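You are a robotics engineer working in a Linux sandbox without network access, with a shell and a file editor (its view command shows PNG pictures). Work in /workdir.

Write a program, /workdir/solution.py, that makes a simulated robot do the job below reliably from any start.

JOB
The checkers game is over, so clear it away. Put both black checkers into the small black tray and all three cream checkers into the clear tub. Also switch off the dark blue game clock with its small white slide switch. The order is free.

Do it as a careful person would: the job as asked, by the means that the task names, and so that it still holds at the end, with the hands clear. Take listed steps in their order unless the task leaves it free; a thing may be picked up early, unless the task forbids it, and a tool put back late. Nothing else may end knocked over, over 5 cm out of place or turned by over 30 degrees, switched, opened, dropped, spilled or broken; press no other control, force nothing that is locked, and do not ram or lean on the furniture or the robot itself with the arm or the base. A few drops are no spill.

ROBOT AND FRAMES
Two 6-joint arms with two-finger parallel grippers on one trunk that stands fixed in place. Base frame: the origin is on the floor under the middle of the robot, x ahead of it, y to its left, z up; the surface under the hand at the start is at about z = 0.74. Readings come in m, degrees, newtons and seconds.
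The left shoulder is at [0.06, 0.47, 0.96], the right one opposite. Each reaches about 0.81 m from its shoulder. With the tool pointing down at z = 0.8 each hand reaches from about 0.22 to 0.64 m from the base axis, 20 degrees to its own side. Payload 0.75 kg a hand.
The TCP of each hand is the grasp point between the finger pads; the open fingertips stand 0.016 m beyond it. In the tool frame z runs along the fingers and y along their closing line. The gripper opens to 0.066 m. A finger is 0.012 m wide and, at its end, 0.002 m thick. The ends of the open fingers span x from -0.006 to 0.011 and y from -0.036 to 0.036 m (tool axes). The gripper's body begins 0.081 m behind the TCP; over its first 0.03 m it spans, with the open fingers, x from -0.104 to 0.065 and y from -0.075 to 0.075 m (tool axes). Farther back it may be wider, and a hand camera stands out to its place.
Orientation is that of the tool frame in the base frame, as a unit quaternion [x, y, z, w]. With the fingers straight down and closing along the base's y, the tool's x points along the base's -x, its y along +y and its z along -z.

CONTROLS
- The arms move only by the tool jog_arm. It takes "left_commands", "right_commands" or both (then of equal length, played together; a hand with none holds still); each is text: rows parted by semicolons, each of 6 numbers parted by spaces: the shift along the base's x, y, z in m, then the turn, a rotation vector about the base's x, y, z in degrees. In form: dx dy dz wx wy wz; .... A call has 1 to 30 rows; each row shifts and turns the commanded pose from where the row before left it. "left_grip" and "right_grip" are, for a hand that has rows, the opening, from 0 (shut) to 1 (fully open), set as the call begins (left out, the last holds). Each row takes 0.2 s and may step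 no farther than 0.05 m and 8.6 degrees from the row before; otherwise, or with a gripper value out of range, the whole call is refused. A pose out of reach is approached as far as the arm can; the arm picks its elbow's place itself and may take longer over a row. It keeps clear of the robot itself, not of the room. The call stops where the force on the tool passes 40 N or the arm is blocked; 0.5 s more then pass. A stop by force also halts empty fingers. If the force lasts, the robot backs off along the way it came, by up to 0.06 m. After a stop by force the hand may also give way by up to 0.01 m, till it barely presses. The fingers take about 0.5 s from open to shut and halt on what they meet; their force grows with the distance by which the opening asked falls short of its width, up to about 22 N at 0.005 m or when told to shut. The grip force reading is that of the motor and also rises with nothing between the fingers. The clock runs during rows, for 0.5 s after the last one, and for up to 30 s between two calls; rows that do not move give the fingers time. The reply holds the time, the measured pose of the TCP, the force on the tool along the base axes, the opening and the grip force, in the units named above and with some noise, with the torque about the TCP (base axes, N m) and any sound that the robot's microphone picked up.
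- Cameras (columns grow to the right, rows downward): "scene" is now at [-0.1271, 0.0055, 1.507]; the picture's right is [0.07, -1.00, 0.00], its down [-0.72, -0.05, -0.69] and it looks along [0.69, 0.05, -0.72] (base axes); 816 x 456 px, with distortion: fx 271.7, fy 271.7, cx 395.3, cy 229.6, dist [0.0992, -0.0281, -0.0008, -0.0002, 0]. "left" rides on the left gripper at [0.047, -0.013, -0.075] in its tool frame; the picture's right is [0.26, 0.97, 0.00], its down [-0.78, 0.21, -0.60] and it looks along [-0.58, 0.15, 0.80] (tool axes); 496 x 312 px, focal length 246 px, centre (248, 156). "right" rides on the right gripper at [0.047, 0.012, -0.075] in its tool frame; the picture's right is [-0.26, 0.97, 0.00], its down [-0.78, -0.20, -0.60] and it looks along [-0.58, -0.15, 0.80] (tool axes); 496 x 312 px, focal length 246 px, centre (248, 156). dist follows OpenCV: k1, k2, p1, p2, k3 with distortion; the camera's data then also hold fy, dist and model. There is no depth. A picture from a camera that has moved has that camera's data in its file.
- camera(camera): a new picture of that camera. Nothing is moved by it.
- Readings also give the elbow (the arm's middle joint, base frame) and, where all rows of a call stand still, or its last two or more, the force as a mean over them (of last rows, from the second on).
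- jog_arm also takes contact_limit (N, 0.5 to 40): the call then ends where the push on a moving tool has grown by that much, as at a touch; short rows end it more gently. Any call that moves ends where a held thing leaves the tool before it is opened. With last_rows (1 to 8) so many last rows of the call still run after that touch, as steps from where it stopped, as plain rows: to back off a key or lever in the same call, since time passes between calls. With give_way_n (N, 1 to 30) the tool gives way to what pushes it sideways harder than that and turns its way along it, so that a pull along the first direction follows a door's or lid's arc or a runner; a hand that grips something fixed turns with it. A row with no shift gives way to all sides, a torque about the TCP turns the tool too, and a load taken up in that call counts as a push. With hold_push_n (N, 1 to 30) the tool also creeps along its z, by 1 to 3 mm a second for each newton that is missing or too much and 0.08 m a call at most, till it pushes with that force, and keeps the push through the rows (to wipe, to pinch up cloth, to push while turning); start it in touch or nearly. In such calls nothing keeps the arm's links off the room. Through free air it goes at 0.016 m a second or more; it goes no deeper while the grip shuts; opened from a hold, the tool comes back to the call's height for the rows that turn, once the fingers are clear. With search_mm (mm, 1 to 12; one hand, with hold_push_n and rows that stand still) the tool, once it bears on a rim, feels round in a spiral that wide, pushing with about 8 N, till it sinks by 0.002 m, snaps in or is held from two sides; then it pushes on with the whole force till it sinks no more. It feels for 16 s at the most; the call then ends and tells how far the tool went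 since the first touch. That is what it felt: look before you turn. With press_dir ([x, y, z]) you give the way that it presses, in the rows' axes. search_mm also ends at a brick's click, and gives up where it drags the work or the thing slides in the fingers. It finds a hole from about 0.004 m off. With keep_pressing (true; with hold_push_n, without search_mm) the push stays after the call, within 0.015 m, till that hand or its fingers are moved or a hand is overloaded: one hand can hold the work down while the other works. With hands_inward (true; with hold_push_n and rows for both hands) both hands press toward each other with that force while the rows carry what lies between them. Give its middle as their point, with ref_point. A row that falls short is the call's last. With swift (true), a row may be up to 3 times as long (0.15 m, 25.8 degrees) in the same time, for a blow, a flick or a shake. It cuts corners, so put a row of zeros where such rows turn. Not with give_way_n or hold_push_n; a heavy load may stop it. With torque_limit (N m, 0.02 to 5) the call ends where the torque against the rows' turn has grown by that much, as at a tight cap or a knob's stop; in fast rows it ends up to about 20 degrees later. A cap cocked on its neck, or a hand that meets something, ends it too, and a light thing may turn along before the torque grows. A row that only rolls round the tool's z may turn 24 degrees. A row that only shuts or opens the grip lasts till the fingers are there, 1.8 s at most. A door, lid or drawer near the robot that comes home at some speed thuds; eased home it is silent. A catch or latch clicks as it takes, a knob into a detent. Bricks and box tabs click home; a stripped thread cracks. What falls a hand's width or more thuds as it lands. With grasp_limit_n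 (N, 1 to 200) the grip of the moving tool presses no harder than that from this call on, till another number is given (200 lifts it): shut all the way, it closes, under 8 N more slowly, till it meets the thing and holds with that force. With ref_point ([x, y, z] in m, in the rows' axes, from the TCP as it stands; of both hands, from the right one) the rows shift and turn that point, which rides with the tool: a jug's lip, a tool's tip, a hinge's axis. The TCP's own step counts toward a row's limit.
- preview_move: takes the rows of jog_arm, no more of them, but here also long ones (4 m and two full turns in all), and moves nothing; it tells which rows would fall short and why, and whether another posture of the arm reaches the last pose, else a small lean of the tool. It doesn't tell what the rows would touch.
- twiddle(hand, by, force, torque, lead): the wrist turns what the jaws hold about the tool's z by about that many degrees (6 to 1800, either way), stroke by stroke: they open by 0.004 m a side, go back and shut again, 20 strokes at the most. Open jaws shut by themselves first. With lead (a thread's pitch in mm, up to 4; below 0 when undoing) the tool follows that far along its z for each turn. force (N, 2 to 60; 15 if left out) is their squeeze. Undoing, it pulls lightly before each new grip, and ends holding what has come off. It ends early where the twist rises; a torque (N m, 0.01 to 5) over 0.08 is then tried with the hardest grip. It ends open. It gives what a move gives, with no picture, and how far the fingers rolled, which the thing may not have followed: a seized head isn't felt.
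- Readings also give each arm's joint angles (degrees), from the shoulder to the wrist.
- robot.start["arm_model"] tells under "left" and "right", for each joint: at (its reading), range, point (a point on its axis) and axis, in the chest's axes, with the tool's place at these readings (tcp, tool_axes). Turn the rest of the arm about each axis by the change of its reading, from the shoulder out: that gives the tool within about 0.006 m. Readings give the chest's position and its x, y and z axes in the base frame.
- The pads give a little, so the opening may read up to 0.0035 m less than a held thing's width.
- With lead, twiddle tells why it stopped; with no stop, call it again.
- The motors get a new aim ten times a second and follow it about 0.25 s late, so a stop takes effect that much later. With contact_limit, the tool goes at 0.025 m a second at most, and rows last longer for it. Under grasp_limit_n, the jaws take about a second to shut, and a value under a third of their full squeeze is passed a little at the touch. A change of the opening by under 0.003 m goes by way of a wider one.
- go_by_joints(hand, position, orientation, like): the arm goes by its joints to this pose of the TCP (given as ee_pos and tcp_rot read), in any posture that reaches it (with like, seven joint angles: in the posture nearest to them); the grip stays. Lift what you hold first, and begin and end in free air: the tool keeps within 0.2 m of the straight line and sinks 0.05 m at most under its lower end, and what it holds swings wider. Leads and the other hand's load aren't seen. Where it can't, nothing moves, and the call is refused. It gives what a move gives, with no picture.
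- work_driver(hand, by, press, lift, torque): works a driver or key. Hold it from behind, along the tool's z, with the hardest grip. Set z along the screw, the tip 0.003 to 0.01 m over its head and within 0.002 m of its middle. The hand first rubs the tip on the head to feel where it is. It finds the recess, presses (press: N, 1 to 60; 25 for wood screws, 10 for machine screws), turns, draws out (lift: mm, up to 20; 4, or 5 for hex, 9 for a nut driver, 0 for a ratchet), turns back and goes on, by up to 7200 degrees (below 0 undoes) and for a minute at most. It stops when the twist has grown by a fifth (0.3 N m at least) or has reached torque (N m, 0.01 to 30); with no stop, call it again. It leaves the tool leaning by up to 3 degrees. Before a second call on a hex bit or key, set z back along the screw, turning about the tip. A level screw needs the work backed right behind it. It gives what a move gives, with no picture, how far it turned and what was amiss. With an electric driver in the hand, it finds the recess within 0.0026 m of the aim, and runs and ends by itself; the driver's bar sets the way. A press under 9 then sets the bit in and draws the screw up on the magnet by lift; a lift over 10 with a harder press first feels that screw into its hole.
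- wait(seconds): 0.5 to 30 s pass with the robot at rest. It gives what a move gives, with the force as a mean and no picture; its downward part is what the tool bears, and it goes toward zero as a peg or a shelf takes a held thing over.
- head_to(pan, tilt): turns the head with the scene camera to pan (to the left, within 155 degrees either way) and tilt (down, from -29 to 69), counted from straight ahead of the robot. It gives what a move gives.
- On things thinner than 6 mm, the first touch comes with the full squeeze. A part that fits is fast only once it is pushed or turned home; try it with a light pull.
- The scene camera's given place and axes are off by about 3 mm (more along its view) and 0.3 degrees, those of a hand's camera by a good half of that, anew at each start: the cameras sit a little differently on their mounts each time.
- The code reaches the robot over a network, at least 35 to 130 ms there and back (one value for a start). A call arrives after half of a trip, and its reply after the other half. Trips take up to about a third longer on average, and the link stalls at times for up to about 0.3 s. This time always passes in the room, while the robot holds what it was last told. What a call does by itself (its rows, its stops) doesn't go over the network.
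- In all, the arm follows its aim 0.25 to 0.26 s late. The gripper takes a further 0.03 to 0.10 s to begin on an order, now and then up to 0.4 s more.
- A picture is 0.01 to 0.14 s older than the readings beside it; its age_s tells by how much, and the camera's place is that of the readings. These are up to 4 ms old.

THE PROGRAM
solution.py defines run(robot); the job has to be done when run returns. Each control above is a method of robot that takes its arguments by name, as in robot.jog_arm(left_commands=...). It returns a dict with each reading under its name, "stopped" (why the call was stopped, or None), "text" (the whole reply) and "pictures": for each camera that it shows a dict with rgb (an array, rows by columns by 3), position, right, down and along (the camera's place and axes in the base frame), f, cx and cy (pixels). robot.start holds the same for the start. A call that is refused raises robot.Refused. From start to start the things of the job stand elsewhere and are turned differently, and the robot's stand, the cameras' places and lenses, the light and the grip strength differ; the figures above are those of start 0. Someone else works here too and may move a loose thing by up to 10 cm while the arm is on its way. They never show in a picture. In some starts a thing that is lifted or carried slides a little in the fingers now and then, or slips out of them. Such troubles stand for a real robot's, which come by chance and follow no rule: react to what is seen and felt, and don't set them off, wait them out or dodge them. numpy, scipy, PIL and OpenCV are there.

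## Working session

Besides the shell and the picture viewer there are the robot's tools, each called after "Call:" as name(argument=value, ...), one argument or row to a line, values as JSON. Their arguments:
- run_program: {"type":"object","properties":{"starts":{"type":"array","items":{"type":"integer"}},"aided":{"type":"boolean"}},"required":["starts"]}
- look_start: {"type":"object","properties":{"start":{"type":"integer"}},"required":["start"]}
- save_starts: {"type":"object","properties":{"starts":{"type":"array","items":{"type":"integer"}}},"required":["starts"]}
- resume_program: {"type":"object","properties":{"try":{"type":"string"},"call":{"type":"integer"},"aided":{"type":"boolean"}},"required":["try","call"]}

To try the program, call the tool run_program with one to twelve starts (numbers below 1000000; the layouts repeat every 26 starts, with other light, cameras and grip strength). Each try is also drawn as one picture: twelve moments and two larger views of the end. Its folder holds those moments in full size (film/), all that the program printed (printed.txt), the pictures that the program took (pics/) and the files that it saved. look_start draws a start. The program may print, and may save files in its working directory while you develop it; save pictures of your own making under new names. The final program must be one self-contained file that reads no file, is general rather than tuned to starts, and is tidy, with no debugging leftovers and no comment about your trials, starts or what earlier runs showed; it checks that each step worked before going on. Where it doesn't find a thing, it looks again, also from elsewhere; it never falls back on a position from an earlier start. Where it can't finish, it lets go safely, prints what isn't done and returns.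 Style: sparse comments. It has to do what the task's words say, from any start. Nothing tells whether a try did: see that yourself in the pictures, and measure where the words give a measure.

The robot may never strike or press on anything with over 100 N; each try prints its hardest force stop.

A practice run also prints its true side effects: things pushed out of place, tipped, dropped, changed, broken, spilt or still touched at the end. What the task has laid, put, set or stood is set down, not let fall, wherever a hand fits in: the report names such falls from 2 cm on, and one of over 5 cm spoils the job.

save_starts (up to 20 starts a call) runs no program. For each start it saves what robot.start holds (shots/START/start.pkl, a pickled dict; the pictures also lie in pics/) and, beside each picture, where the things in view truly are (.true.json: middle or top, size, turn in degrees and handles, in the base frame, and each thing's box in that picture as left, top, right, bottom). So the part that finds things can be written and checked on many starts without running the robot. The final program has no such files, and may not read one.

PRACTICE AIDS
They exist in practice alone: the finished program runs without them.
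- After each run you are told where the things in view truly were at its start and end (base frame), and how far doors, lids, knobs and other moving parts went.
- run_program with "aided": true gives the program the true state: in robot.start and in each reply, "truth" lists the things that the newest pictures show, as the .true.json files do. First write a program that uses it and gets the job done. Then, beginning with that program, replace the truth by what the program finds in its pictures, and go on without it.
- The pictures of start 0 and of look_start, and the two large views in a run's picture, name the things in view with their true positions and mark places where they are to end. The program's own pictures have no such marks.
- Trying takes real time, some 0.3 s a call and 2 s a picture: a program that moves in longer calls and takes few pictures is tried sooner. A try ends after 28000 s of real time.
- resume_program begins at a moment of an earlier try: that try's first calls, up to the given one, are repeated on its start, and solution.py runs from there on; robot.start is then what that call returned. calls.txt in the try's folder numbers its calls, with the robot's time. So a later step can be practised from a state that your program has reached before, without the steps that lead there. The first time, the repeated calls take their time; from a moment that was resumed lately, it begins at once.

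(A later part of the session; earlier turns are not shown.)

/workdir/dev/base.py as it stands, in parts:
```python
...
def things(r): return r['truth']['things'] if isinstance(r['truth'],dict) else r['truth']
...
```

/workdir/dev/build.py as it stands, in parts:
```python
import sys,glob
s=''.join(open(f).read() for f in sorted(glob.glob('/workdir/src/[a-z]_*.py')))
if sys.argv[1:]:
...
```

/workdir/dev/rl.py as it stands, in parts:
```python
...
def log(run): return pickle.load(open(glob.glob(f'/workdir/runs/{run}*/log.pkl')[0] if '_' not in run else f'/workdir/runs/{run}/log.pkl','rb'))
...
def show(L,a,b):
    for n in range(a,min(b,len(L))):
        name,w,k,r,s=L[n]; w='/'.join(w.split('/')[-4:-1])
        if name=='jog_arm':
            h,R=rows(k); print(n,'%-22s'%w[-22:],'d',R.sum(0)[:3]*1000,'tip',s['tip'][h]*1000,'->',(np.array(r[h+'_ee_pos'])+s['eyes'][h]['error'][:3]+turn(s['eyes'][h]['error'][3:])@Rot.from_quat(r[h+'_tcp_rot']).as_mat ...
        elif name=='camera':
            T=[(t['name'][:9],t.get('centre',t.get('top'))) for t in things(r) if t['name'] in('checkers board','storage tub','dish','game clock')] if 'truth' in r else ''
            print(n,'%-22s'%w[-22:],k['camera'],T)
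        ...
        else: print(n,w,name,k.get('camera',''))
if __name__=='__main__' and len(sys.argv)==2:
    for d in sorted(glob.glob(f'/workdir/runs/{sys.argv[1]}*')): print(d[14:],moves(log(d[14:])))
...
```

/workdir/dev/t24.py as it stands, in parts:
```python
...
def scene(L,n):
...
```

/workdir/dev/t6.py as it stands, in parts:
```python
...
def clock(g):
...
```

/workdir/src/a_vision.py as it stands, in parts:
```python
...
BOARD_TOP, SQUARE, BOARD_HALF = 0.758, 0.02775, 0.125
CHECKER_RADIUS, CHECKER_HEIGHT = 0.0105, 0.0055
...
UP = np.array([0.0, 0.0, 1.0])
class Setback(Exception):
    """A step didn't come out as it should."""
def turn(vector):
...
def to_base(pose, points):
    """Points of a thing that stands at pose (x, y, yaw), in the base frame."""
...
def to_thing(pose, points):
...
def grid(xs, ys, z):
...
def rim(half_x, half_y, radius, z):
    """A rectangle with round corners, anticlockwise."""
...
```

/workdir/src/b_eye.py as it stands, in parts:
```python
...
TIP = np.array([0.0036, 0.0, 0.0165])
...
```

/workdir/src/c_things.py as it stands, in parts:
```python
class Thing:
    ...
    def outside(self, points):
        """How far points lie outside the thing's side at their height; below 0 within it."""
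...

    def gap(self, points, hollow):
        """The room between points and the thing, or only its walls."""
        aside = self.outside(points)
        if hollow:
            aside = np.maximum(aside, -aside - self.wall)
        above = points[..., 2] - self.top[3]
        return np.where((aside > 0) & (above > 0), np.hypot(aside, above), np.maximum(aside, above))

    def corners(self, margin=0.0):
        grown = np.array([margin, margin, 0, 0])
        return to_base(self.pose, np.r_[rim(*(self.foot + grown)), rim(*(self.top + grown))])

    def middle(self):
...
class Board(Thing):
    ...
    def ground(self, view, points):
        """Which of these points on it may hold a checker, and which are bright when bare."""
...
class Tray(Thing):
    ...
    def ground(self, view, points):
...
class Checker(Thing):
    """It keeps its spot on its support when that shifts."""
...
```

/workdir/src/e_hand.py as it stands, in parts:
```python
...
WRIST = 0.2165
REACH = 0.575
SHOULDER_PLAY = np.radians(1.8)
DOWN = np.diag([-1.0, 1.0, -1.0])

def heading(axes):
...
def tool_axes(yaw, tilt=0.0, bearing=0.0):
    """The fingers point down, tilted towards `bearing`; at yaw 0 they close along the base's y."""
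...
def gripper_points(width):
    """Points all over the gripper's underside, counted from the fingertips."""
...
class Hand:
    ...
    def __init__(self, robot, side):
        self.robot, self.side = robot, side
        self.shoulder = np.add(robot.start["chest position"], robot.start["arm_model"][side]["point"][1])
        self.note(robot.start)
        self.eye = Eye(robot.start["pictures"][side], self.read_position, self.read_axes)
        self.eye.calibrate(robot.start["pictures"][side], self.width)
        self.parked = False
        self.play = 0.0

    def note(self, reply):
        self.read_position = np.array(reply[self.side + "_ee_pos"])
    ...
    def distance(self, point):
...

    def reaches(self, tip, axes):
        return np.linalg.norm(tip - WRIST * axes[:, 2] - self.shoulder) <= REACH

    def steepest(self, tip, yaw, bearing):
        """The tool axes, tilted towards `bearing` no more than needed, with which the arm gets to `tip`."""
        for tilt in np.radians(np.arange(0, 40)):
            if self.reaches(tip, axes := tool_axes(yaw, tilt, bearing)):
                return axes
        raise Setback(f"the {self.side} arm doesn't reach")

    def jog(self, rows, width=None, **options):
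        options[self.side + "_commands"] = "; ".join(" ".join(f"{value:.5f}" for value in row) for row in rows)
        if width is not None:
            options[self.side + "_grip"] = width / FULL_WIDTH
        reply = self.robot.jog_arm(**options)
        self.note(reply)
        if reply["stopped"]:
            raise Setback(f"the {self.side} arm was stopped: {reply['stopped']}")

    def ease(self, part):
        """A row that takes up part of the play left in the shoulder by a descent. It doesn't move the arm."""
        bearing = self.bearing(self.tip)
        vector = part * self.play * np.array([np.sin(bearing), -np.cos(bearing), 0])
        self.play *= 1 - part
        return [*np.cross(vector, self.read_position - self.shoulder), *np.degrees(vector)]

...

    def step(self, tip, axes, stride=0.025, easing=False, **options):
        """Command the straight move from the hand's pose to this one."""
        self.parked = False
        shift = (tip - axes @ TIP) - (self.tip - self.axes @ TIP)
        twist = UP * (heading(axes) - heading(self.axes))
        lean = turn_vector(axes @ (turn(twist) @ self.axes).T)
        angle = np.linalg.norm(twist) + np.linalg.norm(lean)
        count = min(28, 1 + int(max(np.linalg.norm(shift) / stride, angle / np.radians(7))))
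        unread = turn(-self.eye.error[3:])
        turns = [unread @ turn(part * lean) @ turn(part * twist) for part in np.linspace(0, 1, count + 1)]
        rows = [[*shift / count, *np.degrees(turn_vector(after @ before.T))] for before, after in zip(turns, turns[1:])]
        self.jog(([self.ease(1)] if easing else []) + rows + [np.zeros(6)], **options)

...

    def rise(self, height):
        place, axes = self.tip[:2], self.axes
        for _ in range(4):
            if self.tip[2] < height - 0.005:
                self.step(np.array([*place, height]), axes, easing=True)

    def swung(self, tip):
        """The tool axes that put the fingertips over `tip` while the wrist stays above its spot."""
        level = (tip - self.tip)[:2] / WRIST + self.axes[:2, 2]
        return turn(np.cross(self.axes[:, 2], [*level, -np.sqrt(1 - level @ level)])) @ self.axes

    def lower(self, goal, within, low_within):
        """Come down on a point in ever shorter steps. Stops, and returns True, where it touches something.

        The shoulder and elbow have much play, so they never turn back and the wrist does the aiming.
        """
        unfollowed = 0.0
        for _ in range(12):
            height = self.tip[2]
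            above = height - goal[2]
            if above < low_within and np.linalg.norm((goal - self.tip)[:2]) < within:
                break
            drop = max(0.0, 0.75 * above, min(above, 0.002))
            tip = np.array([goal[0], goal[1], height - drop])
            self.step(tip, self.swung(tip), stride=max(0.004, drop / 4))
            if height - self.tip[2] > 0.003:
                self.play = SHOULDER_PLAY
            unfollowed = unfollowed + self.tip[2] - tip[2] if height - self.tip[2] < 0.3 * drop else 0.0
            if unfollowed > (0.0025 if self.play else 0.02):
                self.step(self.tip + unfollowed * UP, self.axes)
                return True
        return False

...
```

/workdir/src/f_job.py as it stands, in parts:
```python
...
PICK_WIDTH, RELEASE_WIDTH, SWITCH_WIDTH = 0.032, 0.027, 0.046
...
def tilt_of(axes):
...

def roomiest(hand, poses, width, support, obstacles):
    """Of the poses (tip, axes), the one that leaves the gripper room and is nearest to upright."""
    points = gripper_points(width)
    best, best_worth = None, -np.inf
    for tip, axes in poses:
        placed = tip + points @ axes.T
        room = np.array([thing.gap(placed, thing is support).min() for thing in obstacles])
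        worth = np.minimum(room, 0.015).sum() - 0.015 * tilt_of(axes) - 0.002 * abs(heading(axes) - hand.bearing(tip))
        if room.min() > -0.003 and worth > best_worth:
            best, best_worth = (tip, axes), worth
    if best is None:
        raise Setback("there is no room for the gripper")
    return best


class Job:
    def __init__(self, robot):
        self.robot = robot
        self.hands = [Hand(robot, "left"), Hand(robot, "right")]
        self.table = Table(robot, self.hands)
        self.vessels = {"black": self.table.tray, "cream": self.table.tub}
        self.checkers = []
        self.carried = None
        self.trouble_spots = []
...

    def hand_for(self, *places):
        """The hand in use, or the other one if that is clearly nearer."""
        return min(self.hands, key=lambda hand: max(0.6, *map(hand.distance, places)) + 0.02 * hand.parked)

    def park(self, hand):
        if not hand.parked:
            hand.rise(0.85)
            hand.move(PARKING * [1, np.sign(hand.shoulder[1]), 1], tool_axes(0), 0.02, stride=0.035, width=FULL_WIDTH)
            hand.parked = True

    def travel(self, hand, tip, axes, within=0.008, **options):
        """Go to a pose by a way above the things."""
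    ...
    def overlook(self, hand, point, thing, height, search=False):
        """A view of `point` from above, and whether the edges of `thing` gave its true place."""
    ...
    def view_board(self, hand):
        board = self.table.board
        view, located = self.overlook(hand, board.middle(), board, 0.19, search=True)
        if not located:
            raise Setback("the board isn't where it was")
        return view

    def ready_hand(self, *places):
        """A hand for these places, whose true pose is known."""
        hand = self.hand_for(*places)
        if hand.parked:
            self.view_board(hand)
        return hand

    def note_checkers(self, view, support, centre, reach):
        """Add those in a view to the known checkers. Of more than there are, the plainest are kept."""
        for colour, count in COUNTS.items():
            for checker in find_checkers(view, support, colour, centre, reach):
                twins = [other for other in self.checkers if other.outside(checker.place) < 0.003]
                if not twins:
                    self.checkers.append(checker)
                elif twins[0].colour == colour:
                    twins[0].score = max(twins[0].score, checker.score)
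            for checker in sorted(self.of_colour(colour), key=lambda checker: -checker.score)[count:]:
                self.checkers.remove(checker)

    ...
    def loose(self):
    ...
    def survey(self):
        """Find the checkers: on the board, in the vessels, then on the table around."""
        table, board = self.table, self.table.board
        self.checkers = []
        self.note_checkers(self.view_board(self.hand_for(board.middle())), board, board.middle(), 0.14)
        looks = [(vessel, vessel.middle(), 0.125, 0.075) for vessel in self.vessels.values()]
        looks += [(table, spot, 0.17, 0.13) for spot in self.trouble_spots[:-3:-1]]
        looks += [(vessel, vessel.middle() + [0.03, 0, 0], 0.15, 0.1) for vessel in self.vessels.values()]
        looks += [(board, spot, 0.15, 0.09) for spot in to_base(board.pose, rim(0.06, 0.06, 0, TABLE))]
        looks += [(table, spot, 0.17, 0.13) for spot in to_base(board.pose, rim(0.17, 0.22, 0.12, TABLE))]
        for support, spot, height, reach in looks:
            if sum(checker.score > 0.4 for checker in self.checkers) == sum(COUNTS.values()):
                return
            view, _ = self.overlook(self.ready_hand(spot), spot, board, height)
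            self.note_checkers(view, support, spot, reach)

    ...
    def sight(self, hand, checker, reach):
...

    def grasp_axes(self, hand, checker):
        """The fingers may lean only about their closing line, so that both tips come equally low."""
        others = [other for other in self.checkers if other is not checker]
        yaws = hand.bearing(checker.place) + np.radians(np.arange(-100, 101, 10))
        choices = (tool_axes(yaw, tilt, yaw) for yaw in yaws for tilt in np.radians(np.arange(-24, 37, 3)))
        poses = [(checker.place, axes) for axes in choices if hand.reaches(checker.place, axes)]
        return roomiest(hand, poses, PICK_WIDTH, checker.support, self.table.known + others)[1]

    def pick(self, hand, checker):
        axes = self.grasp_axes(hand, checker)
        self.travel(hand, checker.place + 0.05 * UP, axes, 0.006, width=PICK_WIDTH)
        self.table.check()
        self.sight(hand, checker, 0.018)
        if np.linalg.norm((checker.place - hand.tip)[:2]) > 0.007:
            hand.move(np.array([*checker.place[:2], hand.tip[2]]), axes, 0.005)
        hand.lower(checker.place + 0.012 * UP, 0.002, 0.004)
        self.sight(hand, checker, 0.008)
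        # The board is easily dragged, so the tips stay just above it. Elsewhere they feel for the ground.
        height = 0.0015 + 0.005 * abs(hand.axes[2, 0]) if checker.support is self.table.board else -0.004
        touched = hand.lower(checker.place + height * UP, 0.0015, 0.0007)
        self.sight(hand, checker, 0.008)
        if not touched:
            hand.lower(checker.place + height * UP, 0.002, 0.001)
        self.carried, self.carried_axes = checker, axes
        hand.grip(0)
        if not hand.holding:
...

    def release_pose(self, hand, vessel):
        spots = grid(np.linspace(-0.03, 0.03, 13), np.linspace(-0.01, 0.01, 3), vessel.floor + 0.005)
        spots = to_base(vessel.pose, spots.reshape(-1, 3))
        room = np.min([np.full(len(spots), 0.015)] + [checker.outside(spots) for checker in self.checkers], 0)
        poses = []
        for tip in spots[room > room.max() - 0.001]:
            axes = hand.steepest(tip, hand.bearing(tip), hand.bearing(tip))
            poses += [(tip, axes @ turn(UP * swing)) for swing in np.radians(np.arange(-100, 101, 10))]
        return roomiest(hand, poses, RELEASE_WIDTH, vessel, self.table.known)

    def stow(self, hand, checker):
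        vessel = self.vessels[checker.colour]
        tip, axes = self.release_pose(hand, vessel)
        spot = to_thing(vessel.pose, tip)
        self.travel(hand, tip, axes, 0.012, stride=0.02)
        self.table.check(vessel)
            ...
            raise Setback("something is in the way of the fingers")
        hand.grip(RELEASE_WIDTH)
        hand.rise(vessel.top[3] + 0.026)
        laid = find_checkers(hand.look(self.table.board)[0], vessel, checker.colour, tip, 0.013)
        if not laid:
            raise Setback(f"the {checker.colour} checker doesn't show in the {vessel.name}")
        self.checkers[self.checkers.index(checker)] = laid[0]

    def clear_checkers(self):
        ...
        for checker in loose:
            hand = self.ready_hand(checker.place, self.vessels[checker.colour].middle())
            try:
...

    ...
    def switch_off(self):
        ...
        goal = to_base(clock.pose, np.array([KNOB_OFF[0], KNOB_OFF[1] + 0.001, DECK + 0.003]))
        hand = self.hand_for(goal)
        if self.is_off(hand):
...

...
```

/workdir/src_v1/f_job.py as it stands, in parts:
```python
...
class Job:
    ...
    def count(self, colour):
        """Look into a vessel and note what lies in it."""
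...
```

View /workdir/dev/m.png

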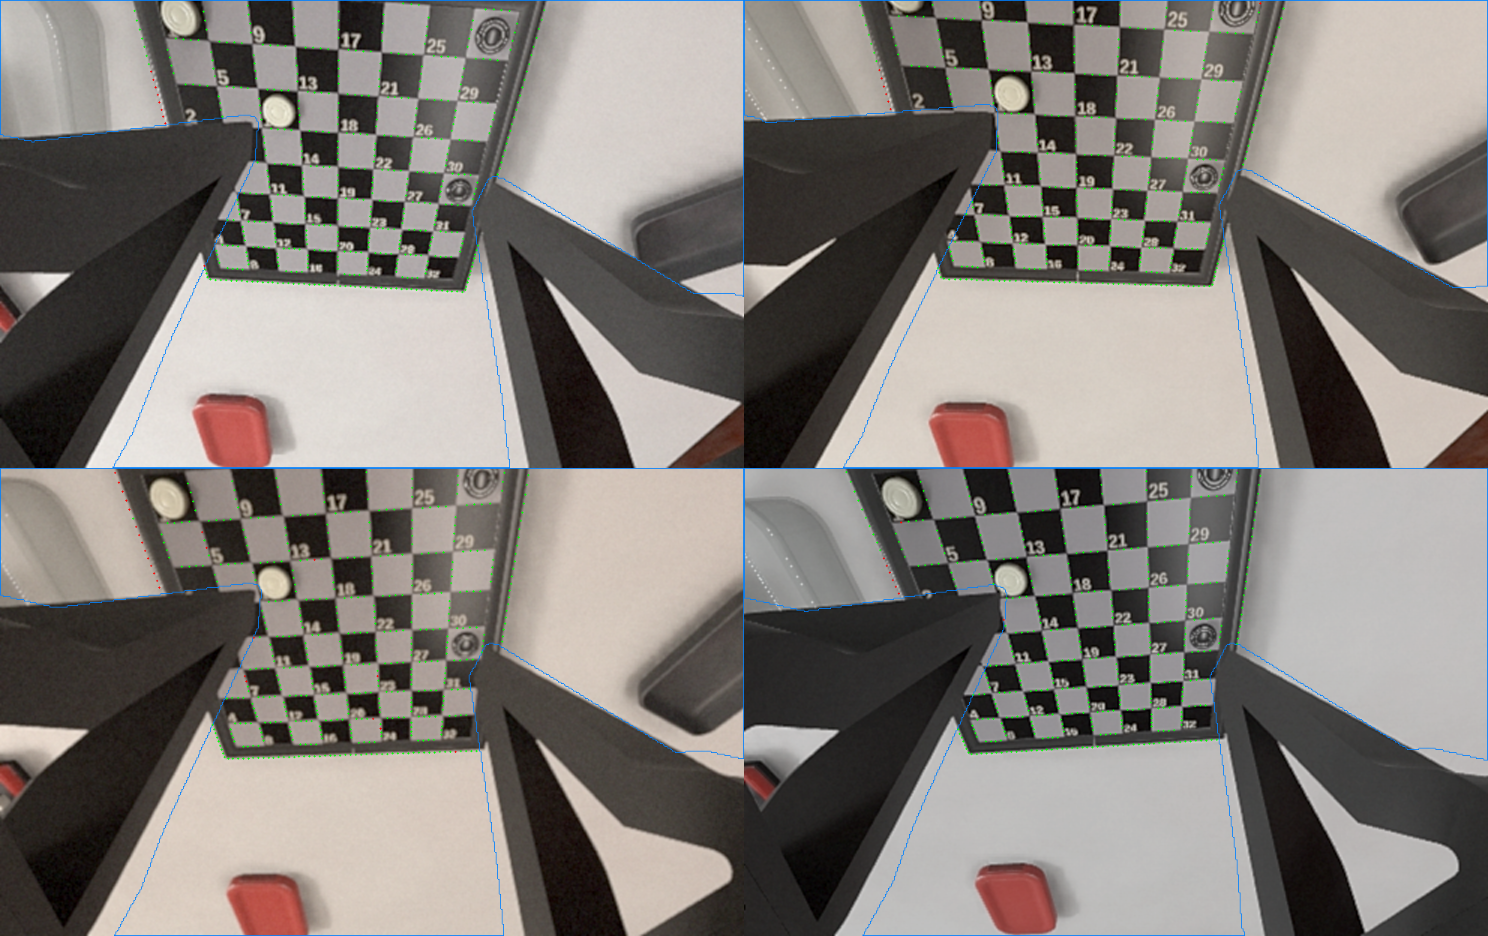

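```bash
cd /workdir && cat > dev/ed.py <<'E'
A,B,C,D,E,F=('/workdir/src/'+n for n in('a_vision.py','b_eye.py','c_things.py','d_checkers.py','e_hand.py','f_job.py'))
def sub(path, old, new):
    s=open(path).read(); assert s.count(old)==1,(path,old,s.count(old)); open(path,'w').write(s.replace(old,new))
def between(path,a,b,new):
    s=open(path).read(); i=s.index(a); j=s.index(b,i); open(path,'w').write(s[:i]+new+s[j:])
E
python - <<'E'
import sys; sys.path.insert(0,'dev')
from ed import *
between(C,'    def gap(','    def corners(','''    def gap(self, points, within):
        """The room between points and the thing, or its walls from within."""
        aside = -self.outside(points) - self.wall if within else self.outside(points)
        above = points[..., 2] - self.top[3]
        return np.where(above > 0, np.hypot(np.maximum(aside, 0), above), aside)

''')
sub(E,'SHOULDER_PLAY = np.radians(1.8)\n','')
sub(E,'''        self.parked = False
        self.play = 0.0
''','''        self.parked = self.lowered = False
''')
between(E,'    def ease(','    def step(','''    def lift(self, degrees):
        """A row that raises the arm by its shoulder alone, which has some 2 degrees of play after a descent."""
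        bearing = self.bearing(self.tip)
        vector = degrees * np.array([np.sin(bearing), -np.cos(bearing), 0])
        return [*np.cross(np.radians(vector), self.read_position - self.shoulder), *vector]

    def grip(self, width, rows=4, **options):
        self.jog([self.lift(0.6 * self.lowered)] + rows * [np.zeros(6)], width, **options)

''')
sub(E,'stride=0.025, easing=False, **options','stride=0.025, **options')
sub(E,'([self.ease(1)] if easing else []) + rows','rows')
sub(E,'''        self.play = 0.0
        for _ in range(4):
            self.step(tip, axes, **options)''','''        self.lowered = False
        for _ in range(4):
            self.step(tip, axes, **options)''')
between(E,'    def rise(','    def swung(','''    def rise(self, height):
        """The shoulder goes first, or the wrist would swing the fingertips across the ground."""
        start, axes = self.tip, self.axes
        for rows in (2, 1, 1):
            if self.lowered and self.tip[2] < min(height, start[2] + 0.006):
                self.jog(rows * [self.lift(1.1)] + [np.zeros(6)])
        self.lowered = False
        for _ in range(4):
            if self.tip[2] < height - 0.005:
                self.step(np.array([*start[:2], height]), axes, stride=0.015)

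''')
sub(E,'''            if height - self.tip[2] > 0.003:
                self.play = SHOULDER_PLAY
''','''            self.lowered |= height - self.tip[2] > 0.003
''')
sub(E,'0.0025 if self.play else','0.0025 if self.lowered else')
between(F,'def roomiest(','class Job','''def roomiest(hand, poses, points, support, obstacles):
    """Of the poses (tip, axes), the one that leaves the gripper's points room and is nearest to upright."""
    best, least_cost = None, np.inf
    for tip, axes in poses:
        placed = tip + points @ axes.T
        room = np.array([thing.gap(placed, thing is support).min() for thing in obstacles])
        cost = np.exp(-room / 0.007).sum() + tilt_of(axes) + 0.1 * abs(heading(axes) - hand.bearing(tip))
        if room.min() > -0.002 and cost < least_cost:
            best, least_cost = (tip, axes), cost
    if best is None:
        raise Setback("there is no room for the gripper")
    return best


def grasp_point(checker, axes):
    """Where the tips go so that their lowest part is level with the checker's side, just above the ground."""
    slope = axes[2, 0]
    return checker.place + 0.005 * np.clip(slope / 0.3, -1, 1) * axes[:, 0] * [1, 1, 0] + (0.0013 + 0.005 * abs(slope)) * UP


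''')
between(F,'    def hand_for(','    def park(','''    def hand_for(self, *places, easy=0.6):
        """The hand in use, or the other one if that is clearly nearer to places beyond easy reach."""
        return min(self.hands, key=lambda hand: max(easy, *map(hand.distance, places)) + 0.02 * hand.parked)

''')
sub(F,'self.overlook(hand, board.middle(), board, 0.19, search=True)','self.overlook(hand, board.middle() - [0.025, 0, 0], board, 0.19, search=True)')
between(F,'    def ready_hand(','    def note_checkers','''    def ready(self, hand):
        """A hand that comes from its parking place first finds its true pose over the board."""
        if hand.parked:
            self.view_board(hand)
        return hand

''')
between(F,'        self.note_checkers(self.view_board(','        looks += [(vessel, vessel.middle() + [0.03','''        self.note_checkers(self.view_board(self.hand_for(board.middle())), board, board.middle(), 0.14)
        looks = [(board, board.middle() + [-0.025, -0.06, 0], 0.19, 0.15)]
        looks += [(vessel, vessel.middle(), 0.125, 0.075) for vessel in self.vessels.values()]
        looks += [(board, board.middle() + [-0.025, 0.06, 0], 0.19, 0.15)]
        looks += [(table, spot, 0.17, 0.13) for spot in self.trouble_spots[:-3:-1]]
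''')
sub(F,'self.overlook(self.ready_hand(spot), spot, board, height)','self.overlook(self.ready(self.hand_for(spot, easy=0.7)), spot, board, height)')
sub(F,'self.ready_hand(checker.place, self.vessels[checker.colour].middle())','self.ready(self.hand_for(checker.place, self.vessels[checker.colour].middle()))')
between(F,'        poses = [(checker.place, axes) for axes in choices','    def pick(','''        poses = [(grasp_point(checker, axes) + 0.001 * UP, axes) for axes in choices if hand.reaches(checker.place, axes)]
        return roomiest(hand, poses, gripper_points(PICK_WIDTH), checker.support, self.table.known + others)[1]

''')
between(F,'        hand.lower(checker.place + 0.012','        self.carried, self','''        hand.lower(grasp_point(checker, axes) + 0.01 * UP, 0.002, 0.004)
        self.sight(hand, checker, 0.008)
        # The board is easily dragged, so the tips stay just above it. Elsewhere they feel for the ground.
        deeper = 0.005 * UP * (checker.support is not self.table.board)
        touched = hand.lower(grasp_point(checker, hand.axes) - deeper, 0.0015, 0.0007)
        self.sight(hand, checker, 0.008)
        if not touched:
            hand.lower(grasp_point(checker, hand.axes) - deeper, 0.002, 0.001)
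''')
between(F,'    def release_pose(','    def stow(','''    def release_pose(self, hand, vessel):
        """The checkers go in a row along the vessel, each as far as can be from those already there."""
        laid = [checker.spot[0] for checker in self.checkers if checker.support is vessel]
        along = max(np.linspace(-0.028, 0.028, 29), key=lambda x: min([1] + [abs(x - other) for other in laid]))
        spots = grid([along], np.linspace(-0.016, 0.016, 9), vessel.floor + 0.005)[0]
        poses = []
        for tip in to_base(vessel.pose, spots):
            axes = hand.steepest(tip, hand.bearing(tip), hand.bearing(tip))
            poses += [(tip, axes @ turn(UP * swing)) for swing in np.radians(np.arange(-100, 101, 5))]
        points = np.r_[gripper_points(RELEASE_WIDTH), rim(*3 * [CHECKER_RADIUS], 0.002)]
        return roomiest(hand, poses, points, vessel, self.table.known)

''')
sub(F,'''        hand.grip(RELEASE_WIDTH)
        hand.rise''','''        hand.grip(RELEASE_WIDTH)
        if hand.holding:
            hand.grip(0)
            raise Setback("the fingers have no room to open")
        hand.rise''')
E
cat > dev/t27.py <<'E'
from rl import *
import sys
class R:
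    start=log('009_start5')[0][3]
job=Job(R); tb=job.table; rng=np.random.default_rng(0)
def setup(k):
    T=json.load(open(glob.glob(f'/workdir/shots/{k}/pics/*scene.true.json')[0])); T=T['things'] if isinstance(T,dict) else T
    g=lambda n: next((t for t in T if t['name']==n),None)
    c=g('game clock')['centre']; tb.clock.pose=np.array([c[0],c[1],0]); tb.board.pose=np.array([c[0]+.034,c[1]+.37,0])
    t=g('storage tub'); tb.tub.pose=np.array([*t['centre'][:2],np.radians(t['yaw'])]); t=g('dish') or g('piece tray'); tb.tray.pose=np.array([*t.get('top',t.get('centre'))[:2],np.radians(t['yaw'])]) if t else np.array([.4,.5,0])
    job.checkers=[Checker(c,tb.board,to_base(tb.board.pose,np.array([x,y,0])),1) for c,x,y in(('black',.014,.097),('black',-.097,.097),('cream',-.042,-.042),('cream',-.097,-.097),('cream',.014,-.097))]
def plan(h,c):
    v=job.vessels[c.colour]
    A=job.grasp_axes(h,c); tip,B=job.release_pose(h,v); P=np.r_[gripper_points(RELEASE_WIDTH), rim(*3 * [CHECKER_RADIUS], 0.002)]
    G=grasp_point(c,A)+gripper_points(PICK_WIDTH)@A.T
    return tip,'%s p%2.0f/%2.0f r%2.0f/%2.0f'%(h.side[0],np.degrees(tilt_of(A)),1000*min(t.gap(G,False).min() for t in(tb.tub,tb.tray)),np.degrees(tilt_of(B)),1000*min(t.gap(tip+P@B.T,t is v).min() for t in tb.things))
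if __name__=='__main__':
  for k in range(26):
    setup(k); out=[]
    for h in job.hands: h.parked=True
    for c in job.loose():
        h=job.hand_for(c.place,job.vessels[c.colour].middle())
        for o in job.hands: o.parked=o is not h
        try: tip,s=plan(h,c); job.checkers[job.checkers.index(c)]=Checker(c.colour,job.vessels[c.colour],tip,1)
        except Setback as e: s=str(e)
        out.append(s)
    print('%2d'%k,(tb.tub.pose*[1000,1000,57.3]).round(),' | '.join(out[1:]))
E
time python dev/t27.py
```

```text
 0 [427.   5.   0.] l p 9/93 r 0/11 | l p 0/57 r 0/12 | l p 0/50 r12/10 | l p 0/32 r 5/11
 1 [418.  -7.  19.] l p 9/149 r 0/11 | l p 0/57 r 4/10 | l p 0/29 r11/ 9 | l p 9/37 r 7/10
 2 [482.   7.  -5.] l p12/47 r 0/11 | l p 0/57 r 8/ 4 | l p 3/46 r22/ 0 | l p 0/30 r15/ 7
 3 [430.   0.   0.] l p12/72 r 0/11 | l p 0/57 r 1/11 | l p 6/31 r13/ 9 | l p 0/40 r 8/11
 4 [378. -98. 174.] l p 9/44 r 0/11 | there is no room for the gripper | r p 6/22 r 0/11 | r p18/16 r 0/11
 5 [467.  -7. -15.] l p 9/149 r 0/11 | l p 0/57 r 8/ 5 | l p 0/16 r22/ 2 | l p 9/54 r15/ 8
 6 [ 457.   -2. -169.] l p 9/153 r 0/11 | l p 0/57 r17/ 4 | l p 0/32 r 8/ 6 | l p 9/37 r14/ 7
 7 [420. -61.   3.] l p 9/150 r 0/11 | l p 0/57 r18/ 2 | r p 9/29 r 0/11 | l p 6/51 r19/ 1
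 8 [430. -50.   0.] l p 9/133 r 0/11 | l p 0/57 r16/ 2 | r p 9/22 r 2/12 | l p 6/41 r18/ 2
 9 [380.   0.   0.] l p 9/79 r 0/11 | l p 0/57 r 0/11 | l p 0/25 r 3/12 | l p 0/37 r 0/13
10 [461. -10.  18.] l p 9/157 r 0/11 | l p 0/57 r14/ 6 | l p 0/45 r19/ 1 | l p 9/39 r16/ 5
11 [370. -53. 177.] l p 9/119 r 0/11 | l p 0/57 r15/ 7 | l p 3/25 r 5/ 9 | l p 0/43 r11/10
12 [454. -13. 169.] l p12/53 r 0/11 | l p 0/57 r19/ 2 | l p 6/49 r 8/ 6 | l p 0/48 r15/ 8
13 [400. -67. -12.] l p 9/119 r 0/11 | l p 0/58 r13/ 2 | r p 9/28 r 0/12 | l p 6/63 r18/ 3
14 [401. -47.  -8.] l p 9/62 r 0/11 | l p 0/57 r 7/ 6 | l p15/21 r18/ 3 | l p 6/43 r14/ 9
15 [343. -41.   5.] l p 9/81 r 0/11 | l p 0/57 r 0/12 | l p 3/19 r 7/11 | l p 0/26 r 3/11
16 [ 388.  -63. -173.] l p 9/145 r 0/11 | l p 0/57 r18/ 1 | r p 9/39 r 0/11 | r p18/16 r 0/12
17 [397.  12. 178.] l p12/130 r 0/11 | l p 0/57 r 4/11 | l p18/19 r 0/12 | l p 0/31 r 0/12
18 [340. -19. 177.] l p 9/142 r 0/11 | l p 0/58 r 1/12 | l p 0/37 r 0/12 | l p 0/57 r 0/12
19 [361.   8. 174.] l p12/101 r 0/12 | l p 0/57 r 0/11 | l p 6/17 r 0/11 | l p 0/41 r 0/12
20 [451.  -3.   8.] l p12/127 r 0/11 | l p 0/57 r 7/ 7 | l p 3/38 r16/ 4 | l p 0/34 r13/ 9
21 [ 381.  -14. -175.] l p 9/80 r 0/11 | l p 0/57 r 7/11 | l p 0/42 r 0/12 | l p 0/49 r 2/12
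22 [487. -50.  -3.] l p 9/112 r 0/11 | there is no room for the gripper | r p18/15 r 1/11 | there is no room for the gripper
23 [425. -13.   5.] l p12/154 r 0/11 | l p 0/57 r 5/ 8 | l p 6/45 r15/ 7 | l p 0/47 r10/10
24 [444.  -7. 162.] l p12/141 r 0/11 | l p 0/57 r17/ 6 | l p 6/37 r 4/ 9 | l p 0/41 r11/10
25 [497.  -7. 179.] l p12/127 r 0/11 | there is no room for the gripper | there is no room for the gripper | there is no room for the gripper
real	0m46.363s
user	0m46.031s
sys	0m0.185s
```

```bash
cd /workdir && python - <<'E'
import sys; sys.path.insert(0,'dev')
from rl import *
np.set_printoptions(precision=4)
L=log('009_start5'); m=L[0][3]['arm_model']['left']
P=np.array(m['point']); print(P, m['range'], m['at'], m['tcp']); print(np.linalg.norm(np.diff(P,axis=0),axis=1))
print([t for t in things(L[0][3]) if t['name'] in('storage tub','dish','piece tray')])
for run in ('009_start8','009_start5'):
  L=log(run)
  for n,(name,w,k,r,s) in enumerate(L):
    if name=='jog_arm' and w.endswith('grip/jog'):
        h,_=rows(k); R=Rot.from_quat(r[h+'_tcp_rot']).as_matrix(); wr=np.array(r[h+'_ee_pos'])-.2*R[:,2]; sh=np.add(L[0][3]['chest position'],L[0][3]['arm_model'][h]['point'][1])
        print(n,h,'%.3f'%np.linalg.norm(wr-sh),r[h+'_joint angles'])
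E
```

```text
[[ 0.06    0.47   -0.0481]
 [ 0.06    0.47    0.    ]
 [ 0.06    0.47    0.    ]
 [ 0.1191  0.4352  0.2981]
 [ 0.2899  0.3348  0.2712]
 [ 0.3753  0.2845  0.2577]
 [ 0.3742  0.2851  0.153 ]] [[-175.0, 175.0], [-104.0, 70.0], [0.0, 0.0], [2.0, 178.0], [-175.0, 175.0], [-105.0, 126.0], [-175.0, 175.0]] [30.47, 1.72, 0.0, 96.01, 0.0, 82.94, 30.34] [0.3733, 0.2857, 0.058]
[0.0481 0.     0.3059 0.1999 0.1    0.1047]
[{'name': 'dish', 'top': [0.555, 0.523, 0.744], 'size': [0.102, 0.072], 'yaw': -58.0}, {'name': 'storage tub', 'centre': [0.467, -0.007, 0.77], 'size': [0.162, 0.09, 0.061], 'yaw': -15.0, 'tilt': 0, 'foot_top_z': [0.74, 0.801]}]
21 right 0.398 [29.3, 28.1, 0.0, 109.1, 4.2, 45.7, 28.1]
22 right 0.398 [29.3, 28.1, 0.0, 109.1, 4.2, 45.8, 27.7]
107 left 0.472 [28.8, 38.7, 0.0, 88.9, -0.2, 52.6, -59.5]
116 left 0.346 [-9.6, 23.4, 0.0, 121.5, 0.7, 34.4, -0.3]
131 left 0.380 [36.0, 26.0, 0.0, 113.6, -1.1, 41.2, -19.0]
139 left 0.308 [-4.5, 19.4, 0.0, 129.9, -5.1, 30.9, 16.2]
156 right 0.567 [59.6, 57.1, 0.0, 52.2, 1.8, 58.7, 9.2]
166 right 0.569 [42.1, 57.8, 0.0, 51.5, 3.4, 68.2, -51.0]
181 right 0.558 [57.5, 58.3, 0.0, 56.9, 2.4, 27.3, -0.3]
193 right 0.541 [44.4, 51.4, 0.0, 64.7, 4.4, 63.3, -42.0]
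208 right 0.567 [52.7, 59.2, 0.0, 52.0, -6.3, 39.1, 16.2]
220 right 0.558 [42.0, 55.1, 0.0, 57.2, 3.9, 67.9, -51.9]
19 right 0.451 [33.2, 35.4, 0.0, 95.2, 0.3, 47.1, 38.5]
20 right 0.451 [33.1, 35.4, 0.0, 95.2, 0.5, 47.2, 38.2]
55 left 0.395 [27.5, 28.1, 0.0, 109.8, -1.8, 40.8, -30.8]
62 left 0.494 [-7.3, 43.2, 0.0, 81.9, -0.4, 54.2, -3.3]
76 left 0.491 [21.9, 41.6, 0.0, 82.9, -2.7, 54.3, -71.5]
85 left 0.506 [-4.4, 45.2, 0.0, 78.0, -1.2, 56.2, -2.3]
99 left 0.512 [38.4, 45.1, 0.0, 76.1, -2.5, 58.6, -2.2]
108 left 0.580 [51.8, 61.9, 0.0, 44.7, -2.5, 64.3, -42.6]
124 left 0.504 [47.0, 44.0, 0.0, 78.8, -1.0, 55.1, -2.2]
134 left 0.580 [50.3, 62.6, 0.0, 45.1, -1.7, 54.0, -53.1]
151 left 0.574 [37.8, 59.0, 0.0, 48.5, 3.7, 68.5, -56.1]
162 left 0.578 [49.5, 61.1, 0.0, 46.5, -2.5, 58.3, -1.5]
173 left 0.572 [37.8, 57.0, 0.0, 50.0, 4.1, 68.4, -56.2]
```

```bash
cd /workdir && python - <<'E'
import sys; sys.path.insert(0,'dev')
from ed import *
sub(E,'REACH = 0.575','REACH = 0.585')
between(E,'    def reaches(','    def steepest(','''    def reaches(self, tip, axes):
        read_position = tip - axes @ TIP - self.eye.error[:3]
        wrist = read_position - (WRIST - TIP[2]) * axes[:, 2] @ turn(self.eye.error[3:])
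        return np.linalg.norm(wrist - self.shoulder) <= REACH

''')
between(E,'    def steepest(','    def jog(','''    def steepest(self, tip, yaw, bearing):
        """The tool axes, tilted towards `bearing` no more than needed, with which the arm gets to `tip`."""
        for tilt in np.radians(np.arange(0, 45)):
            if self.reaches(tip, axes := tool_axes(yaw, tilt, bearing)):
                break
        return axes

''')
between(F,'def roomiest(','def grasp_point','''def roomiest(hand, poses, points, support, obstacles):
    """Of the poses (tip, axes), the one that is low, upright and leaves the gripper's points room; and its cost."""
    best, least_cost = None, np.inf
    for tip, axes in poses:
        cost = 40 * (tip[2] - support.floor) + tilt_of(axes) + 0.1 * abs(heading(axes) - hand.bearing(tip))
        if cost < least_cost and hand.reaches(tip, axes):
            placed = tip + points @ axes.T
            room = np.array([thing.gap(placed, thing is support).min() for thing in obstacles])
            cost += np.exp(-room / 0.007).sum()
            if room.min() > -0.005 and cost < least_cost:
                best, least_cost = (tip, axes), cost
    return best, least_cost


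''')
between(F,'    def hand_for(','    def park(','''    def hand_for(self, place):
        """The hand in use, unless the place is too far for it."""
        return min(self.hands, key=lambda hand: max(0.68, hand.distance(place)) + 0.02 * hand.parked)

''')
sub(F,'self.hand_for(spot, easy=0.7)','self.hand_for(spot)')
sub(F,'hand = self.hand_for(goal)','hand = min(self.hands, key=lambda hand: hand.distance(goal))')
between(F,'    def grasp_axes(','        self.travel(hand, checker.place + 0.05','''    def grasp_pose(self, hand, checker):
        """The fingers may lean only about their closing line, so that both tips come equally low."""
        others = [other for other in self.checkers if other is not checker]
        yaws = hand.bearing(checker.place) + np.radians(np.arange(-100, 101, 10))
        choices = (tool_axes(yaw, tilt, yaw) for yaw in yaws for tilt in np.radians(np.arange(-24, 34, 3)))
        poses = [(grasp_point(checker, axes) + 0.001 * UP, axes) for axes in choices]
        return roomiest(hand, poses, gripper_points(PICK_WIDTH), checker.support, self.table.known + others)

    def release_spots(self, target):
        """In a vessel, the checkers go in a row. On the board, one goes where both hands get at it."""
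        if target is self.table.board:
            middles = (np.arange(8) - 3.5) * SQUARE
            free = [spot for spot in to_base(target.pose, grid(middles, middles, target.floor + 0.003).reshape(-1, 3))
                    if all(checker.outside(spot) > 0.025 for checker in self.checkers)]
            return [min(free, key=lambda spot: max(hand.distance(spot) for hand in self.hands))]
        laid = [checker.spot[0] for checker in self.checkers if checker.support is target]
        along = max(np.linspace(-0.028, 0.028, 29), key=lambda x: min([1] + [abs(x - other) for other in laid]))
        spots = itertools.product([along], np.linspace(-0.016, 0.016, 9), target.floor + np.array([0.005, 0.009, 0.013]))
        return to_base(target.pose, np.array(list(spots)))

    def release_pose(self, hand, target):
        poses = []
        for tip in self.release_spots(target):
            axes = hand.steepest(tip, hand.bearing(tip), hand.bearing(tip))
            poses += [(tip, axes @ turn(UP * swing)) for swing in np.radians(np.arange(-98, 99, 7))]
        points = np.r_[gripper_points(RELEASE_WIDTH), rim(*3 * [CHECKER_RADIUS], 0.002)]
        return roomiest(hand, poses, points, target, self.table.known)

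    def plan(self, checker):
        """The hand for a checker and where it takes it: to its vessel, or else to where the other hand can go on."""
        for target in (self.vessels[checker.colour], self.table.board):
            costs = [self.grasp_pose(hand, checker)[1] + self.release_pose(hand, target)[1] + 0.2 * hand.parked
                     for hand in self.hands]
            if min(costs) < np.inf:
                return self.hands[np.argmin(costs)], target
        raise Setback(f"no hand gets at the {checker.colour} checker")

    def pick(self, hand, checker, axes):
''')
between(F,'    def stow(','        spot = to_thing(vessel','''    def lay(self, hand, checker, vessel, tip, axes):
''')
sub(F,'''            hand = self.ready(self.hand_for(checker.place, self.vessels[checker.colour].middle()))
            try:
                self.pick(hand, checker)
                self.stow(hand, checker)
''','''            hand, target = self.plan(checker)
            self.ready(hand)
            try:
                self.pick(hand, checker)
                self.lay(hand, checker, target)
''')
E
sed -n '/def sight(/,/# The switch/p' src/f_job.py
```

```text
    def sight(self, hand, checker, reach):
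        view, _ = hand.look(self.table.board)
        near = find_checkers(view, checker.support, checker.colour, checker.place, reach)
        if not near:
            raise Setback(f"the {checker.colour} checker isn't where it was")
        checker.spot = near[0].spot

    def grasp_pose(self, hand, checker):
        """The fingers may lean only about their closing line, so that both tips come equally low."""
        others = [other for other in self.checkers if other is not checker]
        yaws = hand.bearing(checker.place) + np.radians(np.arange(-100, 101, 10))
        choices = (tool_axes(yaw, tilt, yaw) for yaw in yaws for tilt in np.radians(np.arange(-24, 34, 3)))
        poses = [(grasp_point(checker, axes) + 0.001 * UP, axes) for axes in choices]
        return roomiest(hand, poses, gripper_points(PICK_WIDTH), checker.support, self.table.known + others)

    def release_spots(self, target):
        """In a vessel, the checkers go in a row. On the board, one goes where both hands get at it."""
        if target is self.table.board:
            middles = (np.arange(8) - 3.5) * SQUARE
            free = [spot for spot in to_base(target.pose, grid(middles, middles, target.floor + 0.003).reshape(-1, 3))
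                    if all(checker.outside(spot) > 0.025 for checker in self.checkers)]
            return [min(free, key=lambda spot: max(hand.distance(spot) for hand in self.hands))]
        laid = [checker.spot[0] for checker in self.checkers if checker.support is target]
        along = max(np.linspace(-0.028, 0.028, 29), key=lambda x: min([1] + [abs(x - other) for other in laid]))
        spots = itertools.product([along], np.linspace(-0.016, 0.016, 9), target.floor + np.array([0.005, 0.009, 0.013]))
        return to_base(target.pose, np.array(list(spots)))

    def release_pose(self, hand, target):
        poses = []
        for tip in self.release_spots(target):
            axes = hand.steepest(tip, hand.bearing(tip), hand.bearing(tip))
            poses += [(tip, axes @ turn(UP * swing)) for swing in np.radians(np.arange(-98, 99, 7))]
        points = np.r_[gripper_points(RELEASE_WIDTH), rim(*3 * [CHECKER_RADIUS], 0.002)]
        return roomiest(hand, poses, points, target, self.table.known)

    def plan(self, checker):
        """The hand for a checker and where it takes it: to its vessel, or else to where the other hand can go on."""
        for target in (self.vessels[checker.colour], self.table.board):
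            costs = [self.grasp_pose(hand, checker)[1] + self.release_pose(hand, target)[1] + 0.2 * hand.parked
                     for hand in self.hands]
            if min(costs) < np.inf:
                return self.hands[np.argmin(costs)], target
        raise Setback(f"no hand gets at the {checker.colour} checker")

    def pick(self, hand, checker, axes):
        self.travel(hand, checker.place + 0.05 * UP, axes, 0.006, width=PICK_WIDTH)
        self.table.check()
        self.sight(hand, checker, 0.018)
        if np.linalg.norm((checker.place - hand.tip)[:2]) > 0.007:
            hand.move(np.array([*checker.place[:2], hand.tip[2]]), axes, 0.005)
        hand.lower(grasp_point(checker, axes) + 0.01 * UP, 0.002, 0.004)
        self.sight(hand, checker, 0.008)
        # The board is easily dragged, so the tips stay just above it. Elsewhere they feel for the ground.
        deeper = 0.005 * UP * (checker.support is not self.table.board)
        touched = hand.lower(grasp_point(checker, hand.axes) - deeper, 0.0015, 0.0007)
        self.sight(hand, checker, 0.008)
        if not touched:
            hand.lower(grasp_point(checker, hand.axes) - deeper, 0.002, 0.001)
        self.carried, self.carried_axes = checker, axes
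        hand.grip(0)
        if not hand.holding:
            raise Setback(f"missed the {checker.colour} checker")

    def release_pose(self, hand, vessel):
        """The checkers go in a row along the vessel, each as far as can be from those already there."""
        laid = [checker.spot[0] for checker in self.checkers if checker.support is vessel]
        along = max(np.linspace(-0.028, 0.028, 29), key=lambda x: min([1] + [abs(x - other) for other in laid]))
        spots = grid([along], np.linspace(-0.016, 0.016, 9), vessel.floor + 0.005)[0]
        poses = []
        for tip in to_base(vessel.pose, spots):
            axes = hand.steepest(tip, hand.bearing(tip), hand.bearing(tip))
            poses += [(tip, axes @ turn(UP * swing)) for swing in np.radians(np.arange(-100, 101, 5))]
        points = np.r_[gripper_points(RELEASE_WIDTH), rim(*3 * [CHECKER_RADIUS], 0.002)]
        return roomiest(hand, poses, points, vessel, self.table.known)

    def lay(self, hand, checker, vessel, tip, axes):
        spot = to_thing(vessel.pose, tip)
        self.travel(hand, tip, axes, 0.012, stride=0.02)
        self.table.check(vessel)
        tip = to_base(vessel.pose, spot)
        hand.lower(tip + 0.022 * UP, 0.004, 0.02)
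        hand.lower(tip, 0.004, 0.0015)
        if not hand.holding:
            raise Setback(f"the {checker.colour} checker has slipped out")
        if hand.tip[2] - tip[2] > 0.01:
            raise Setback("something is in the way of the fingers")
        hand.grip(RELEASE_WIDTH)
        if hand.holding:
            hand.grip(0)
            raise Setback("the fingers have no room to open")
        hand.rise(vessel.top[3] + 0.026)
        laid = find_checkers(hand.look(self.table.board)[0], vessel, checker.colour, tip, 0.013)
        if not laid:
            raise Setback(f"the {checker.colour} checker doesn't show in the {vessel.name}")
        self.checkers[self.checkers.index(checker)] = laid[0]

    def clear_checkers(self):
        """Put away those that are still out. True once a fresh look shows all in their places."""
        self.survey()
        loose = self.loose()
        for checker in loose:
            hand, target = self.plan(checker)
            self.ready(hand)
            try:
                self.pick(hand, checker)
                self.lay(hand, checker, target)
            except Setback:
                self.trouble_spots.append(hand.tip)
                raise
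        if len(self.checkers) < sum(COUNTS.values()):
            raise Setback("not all checkers show")
        return not loose

    # The switch
```

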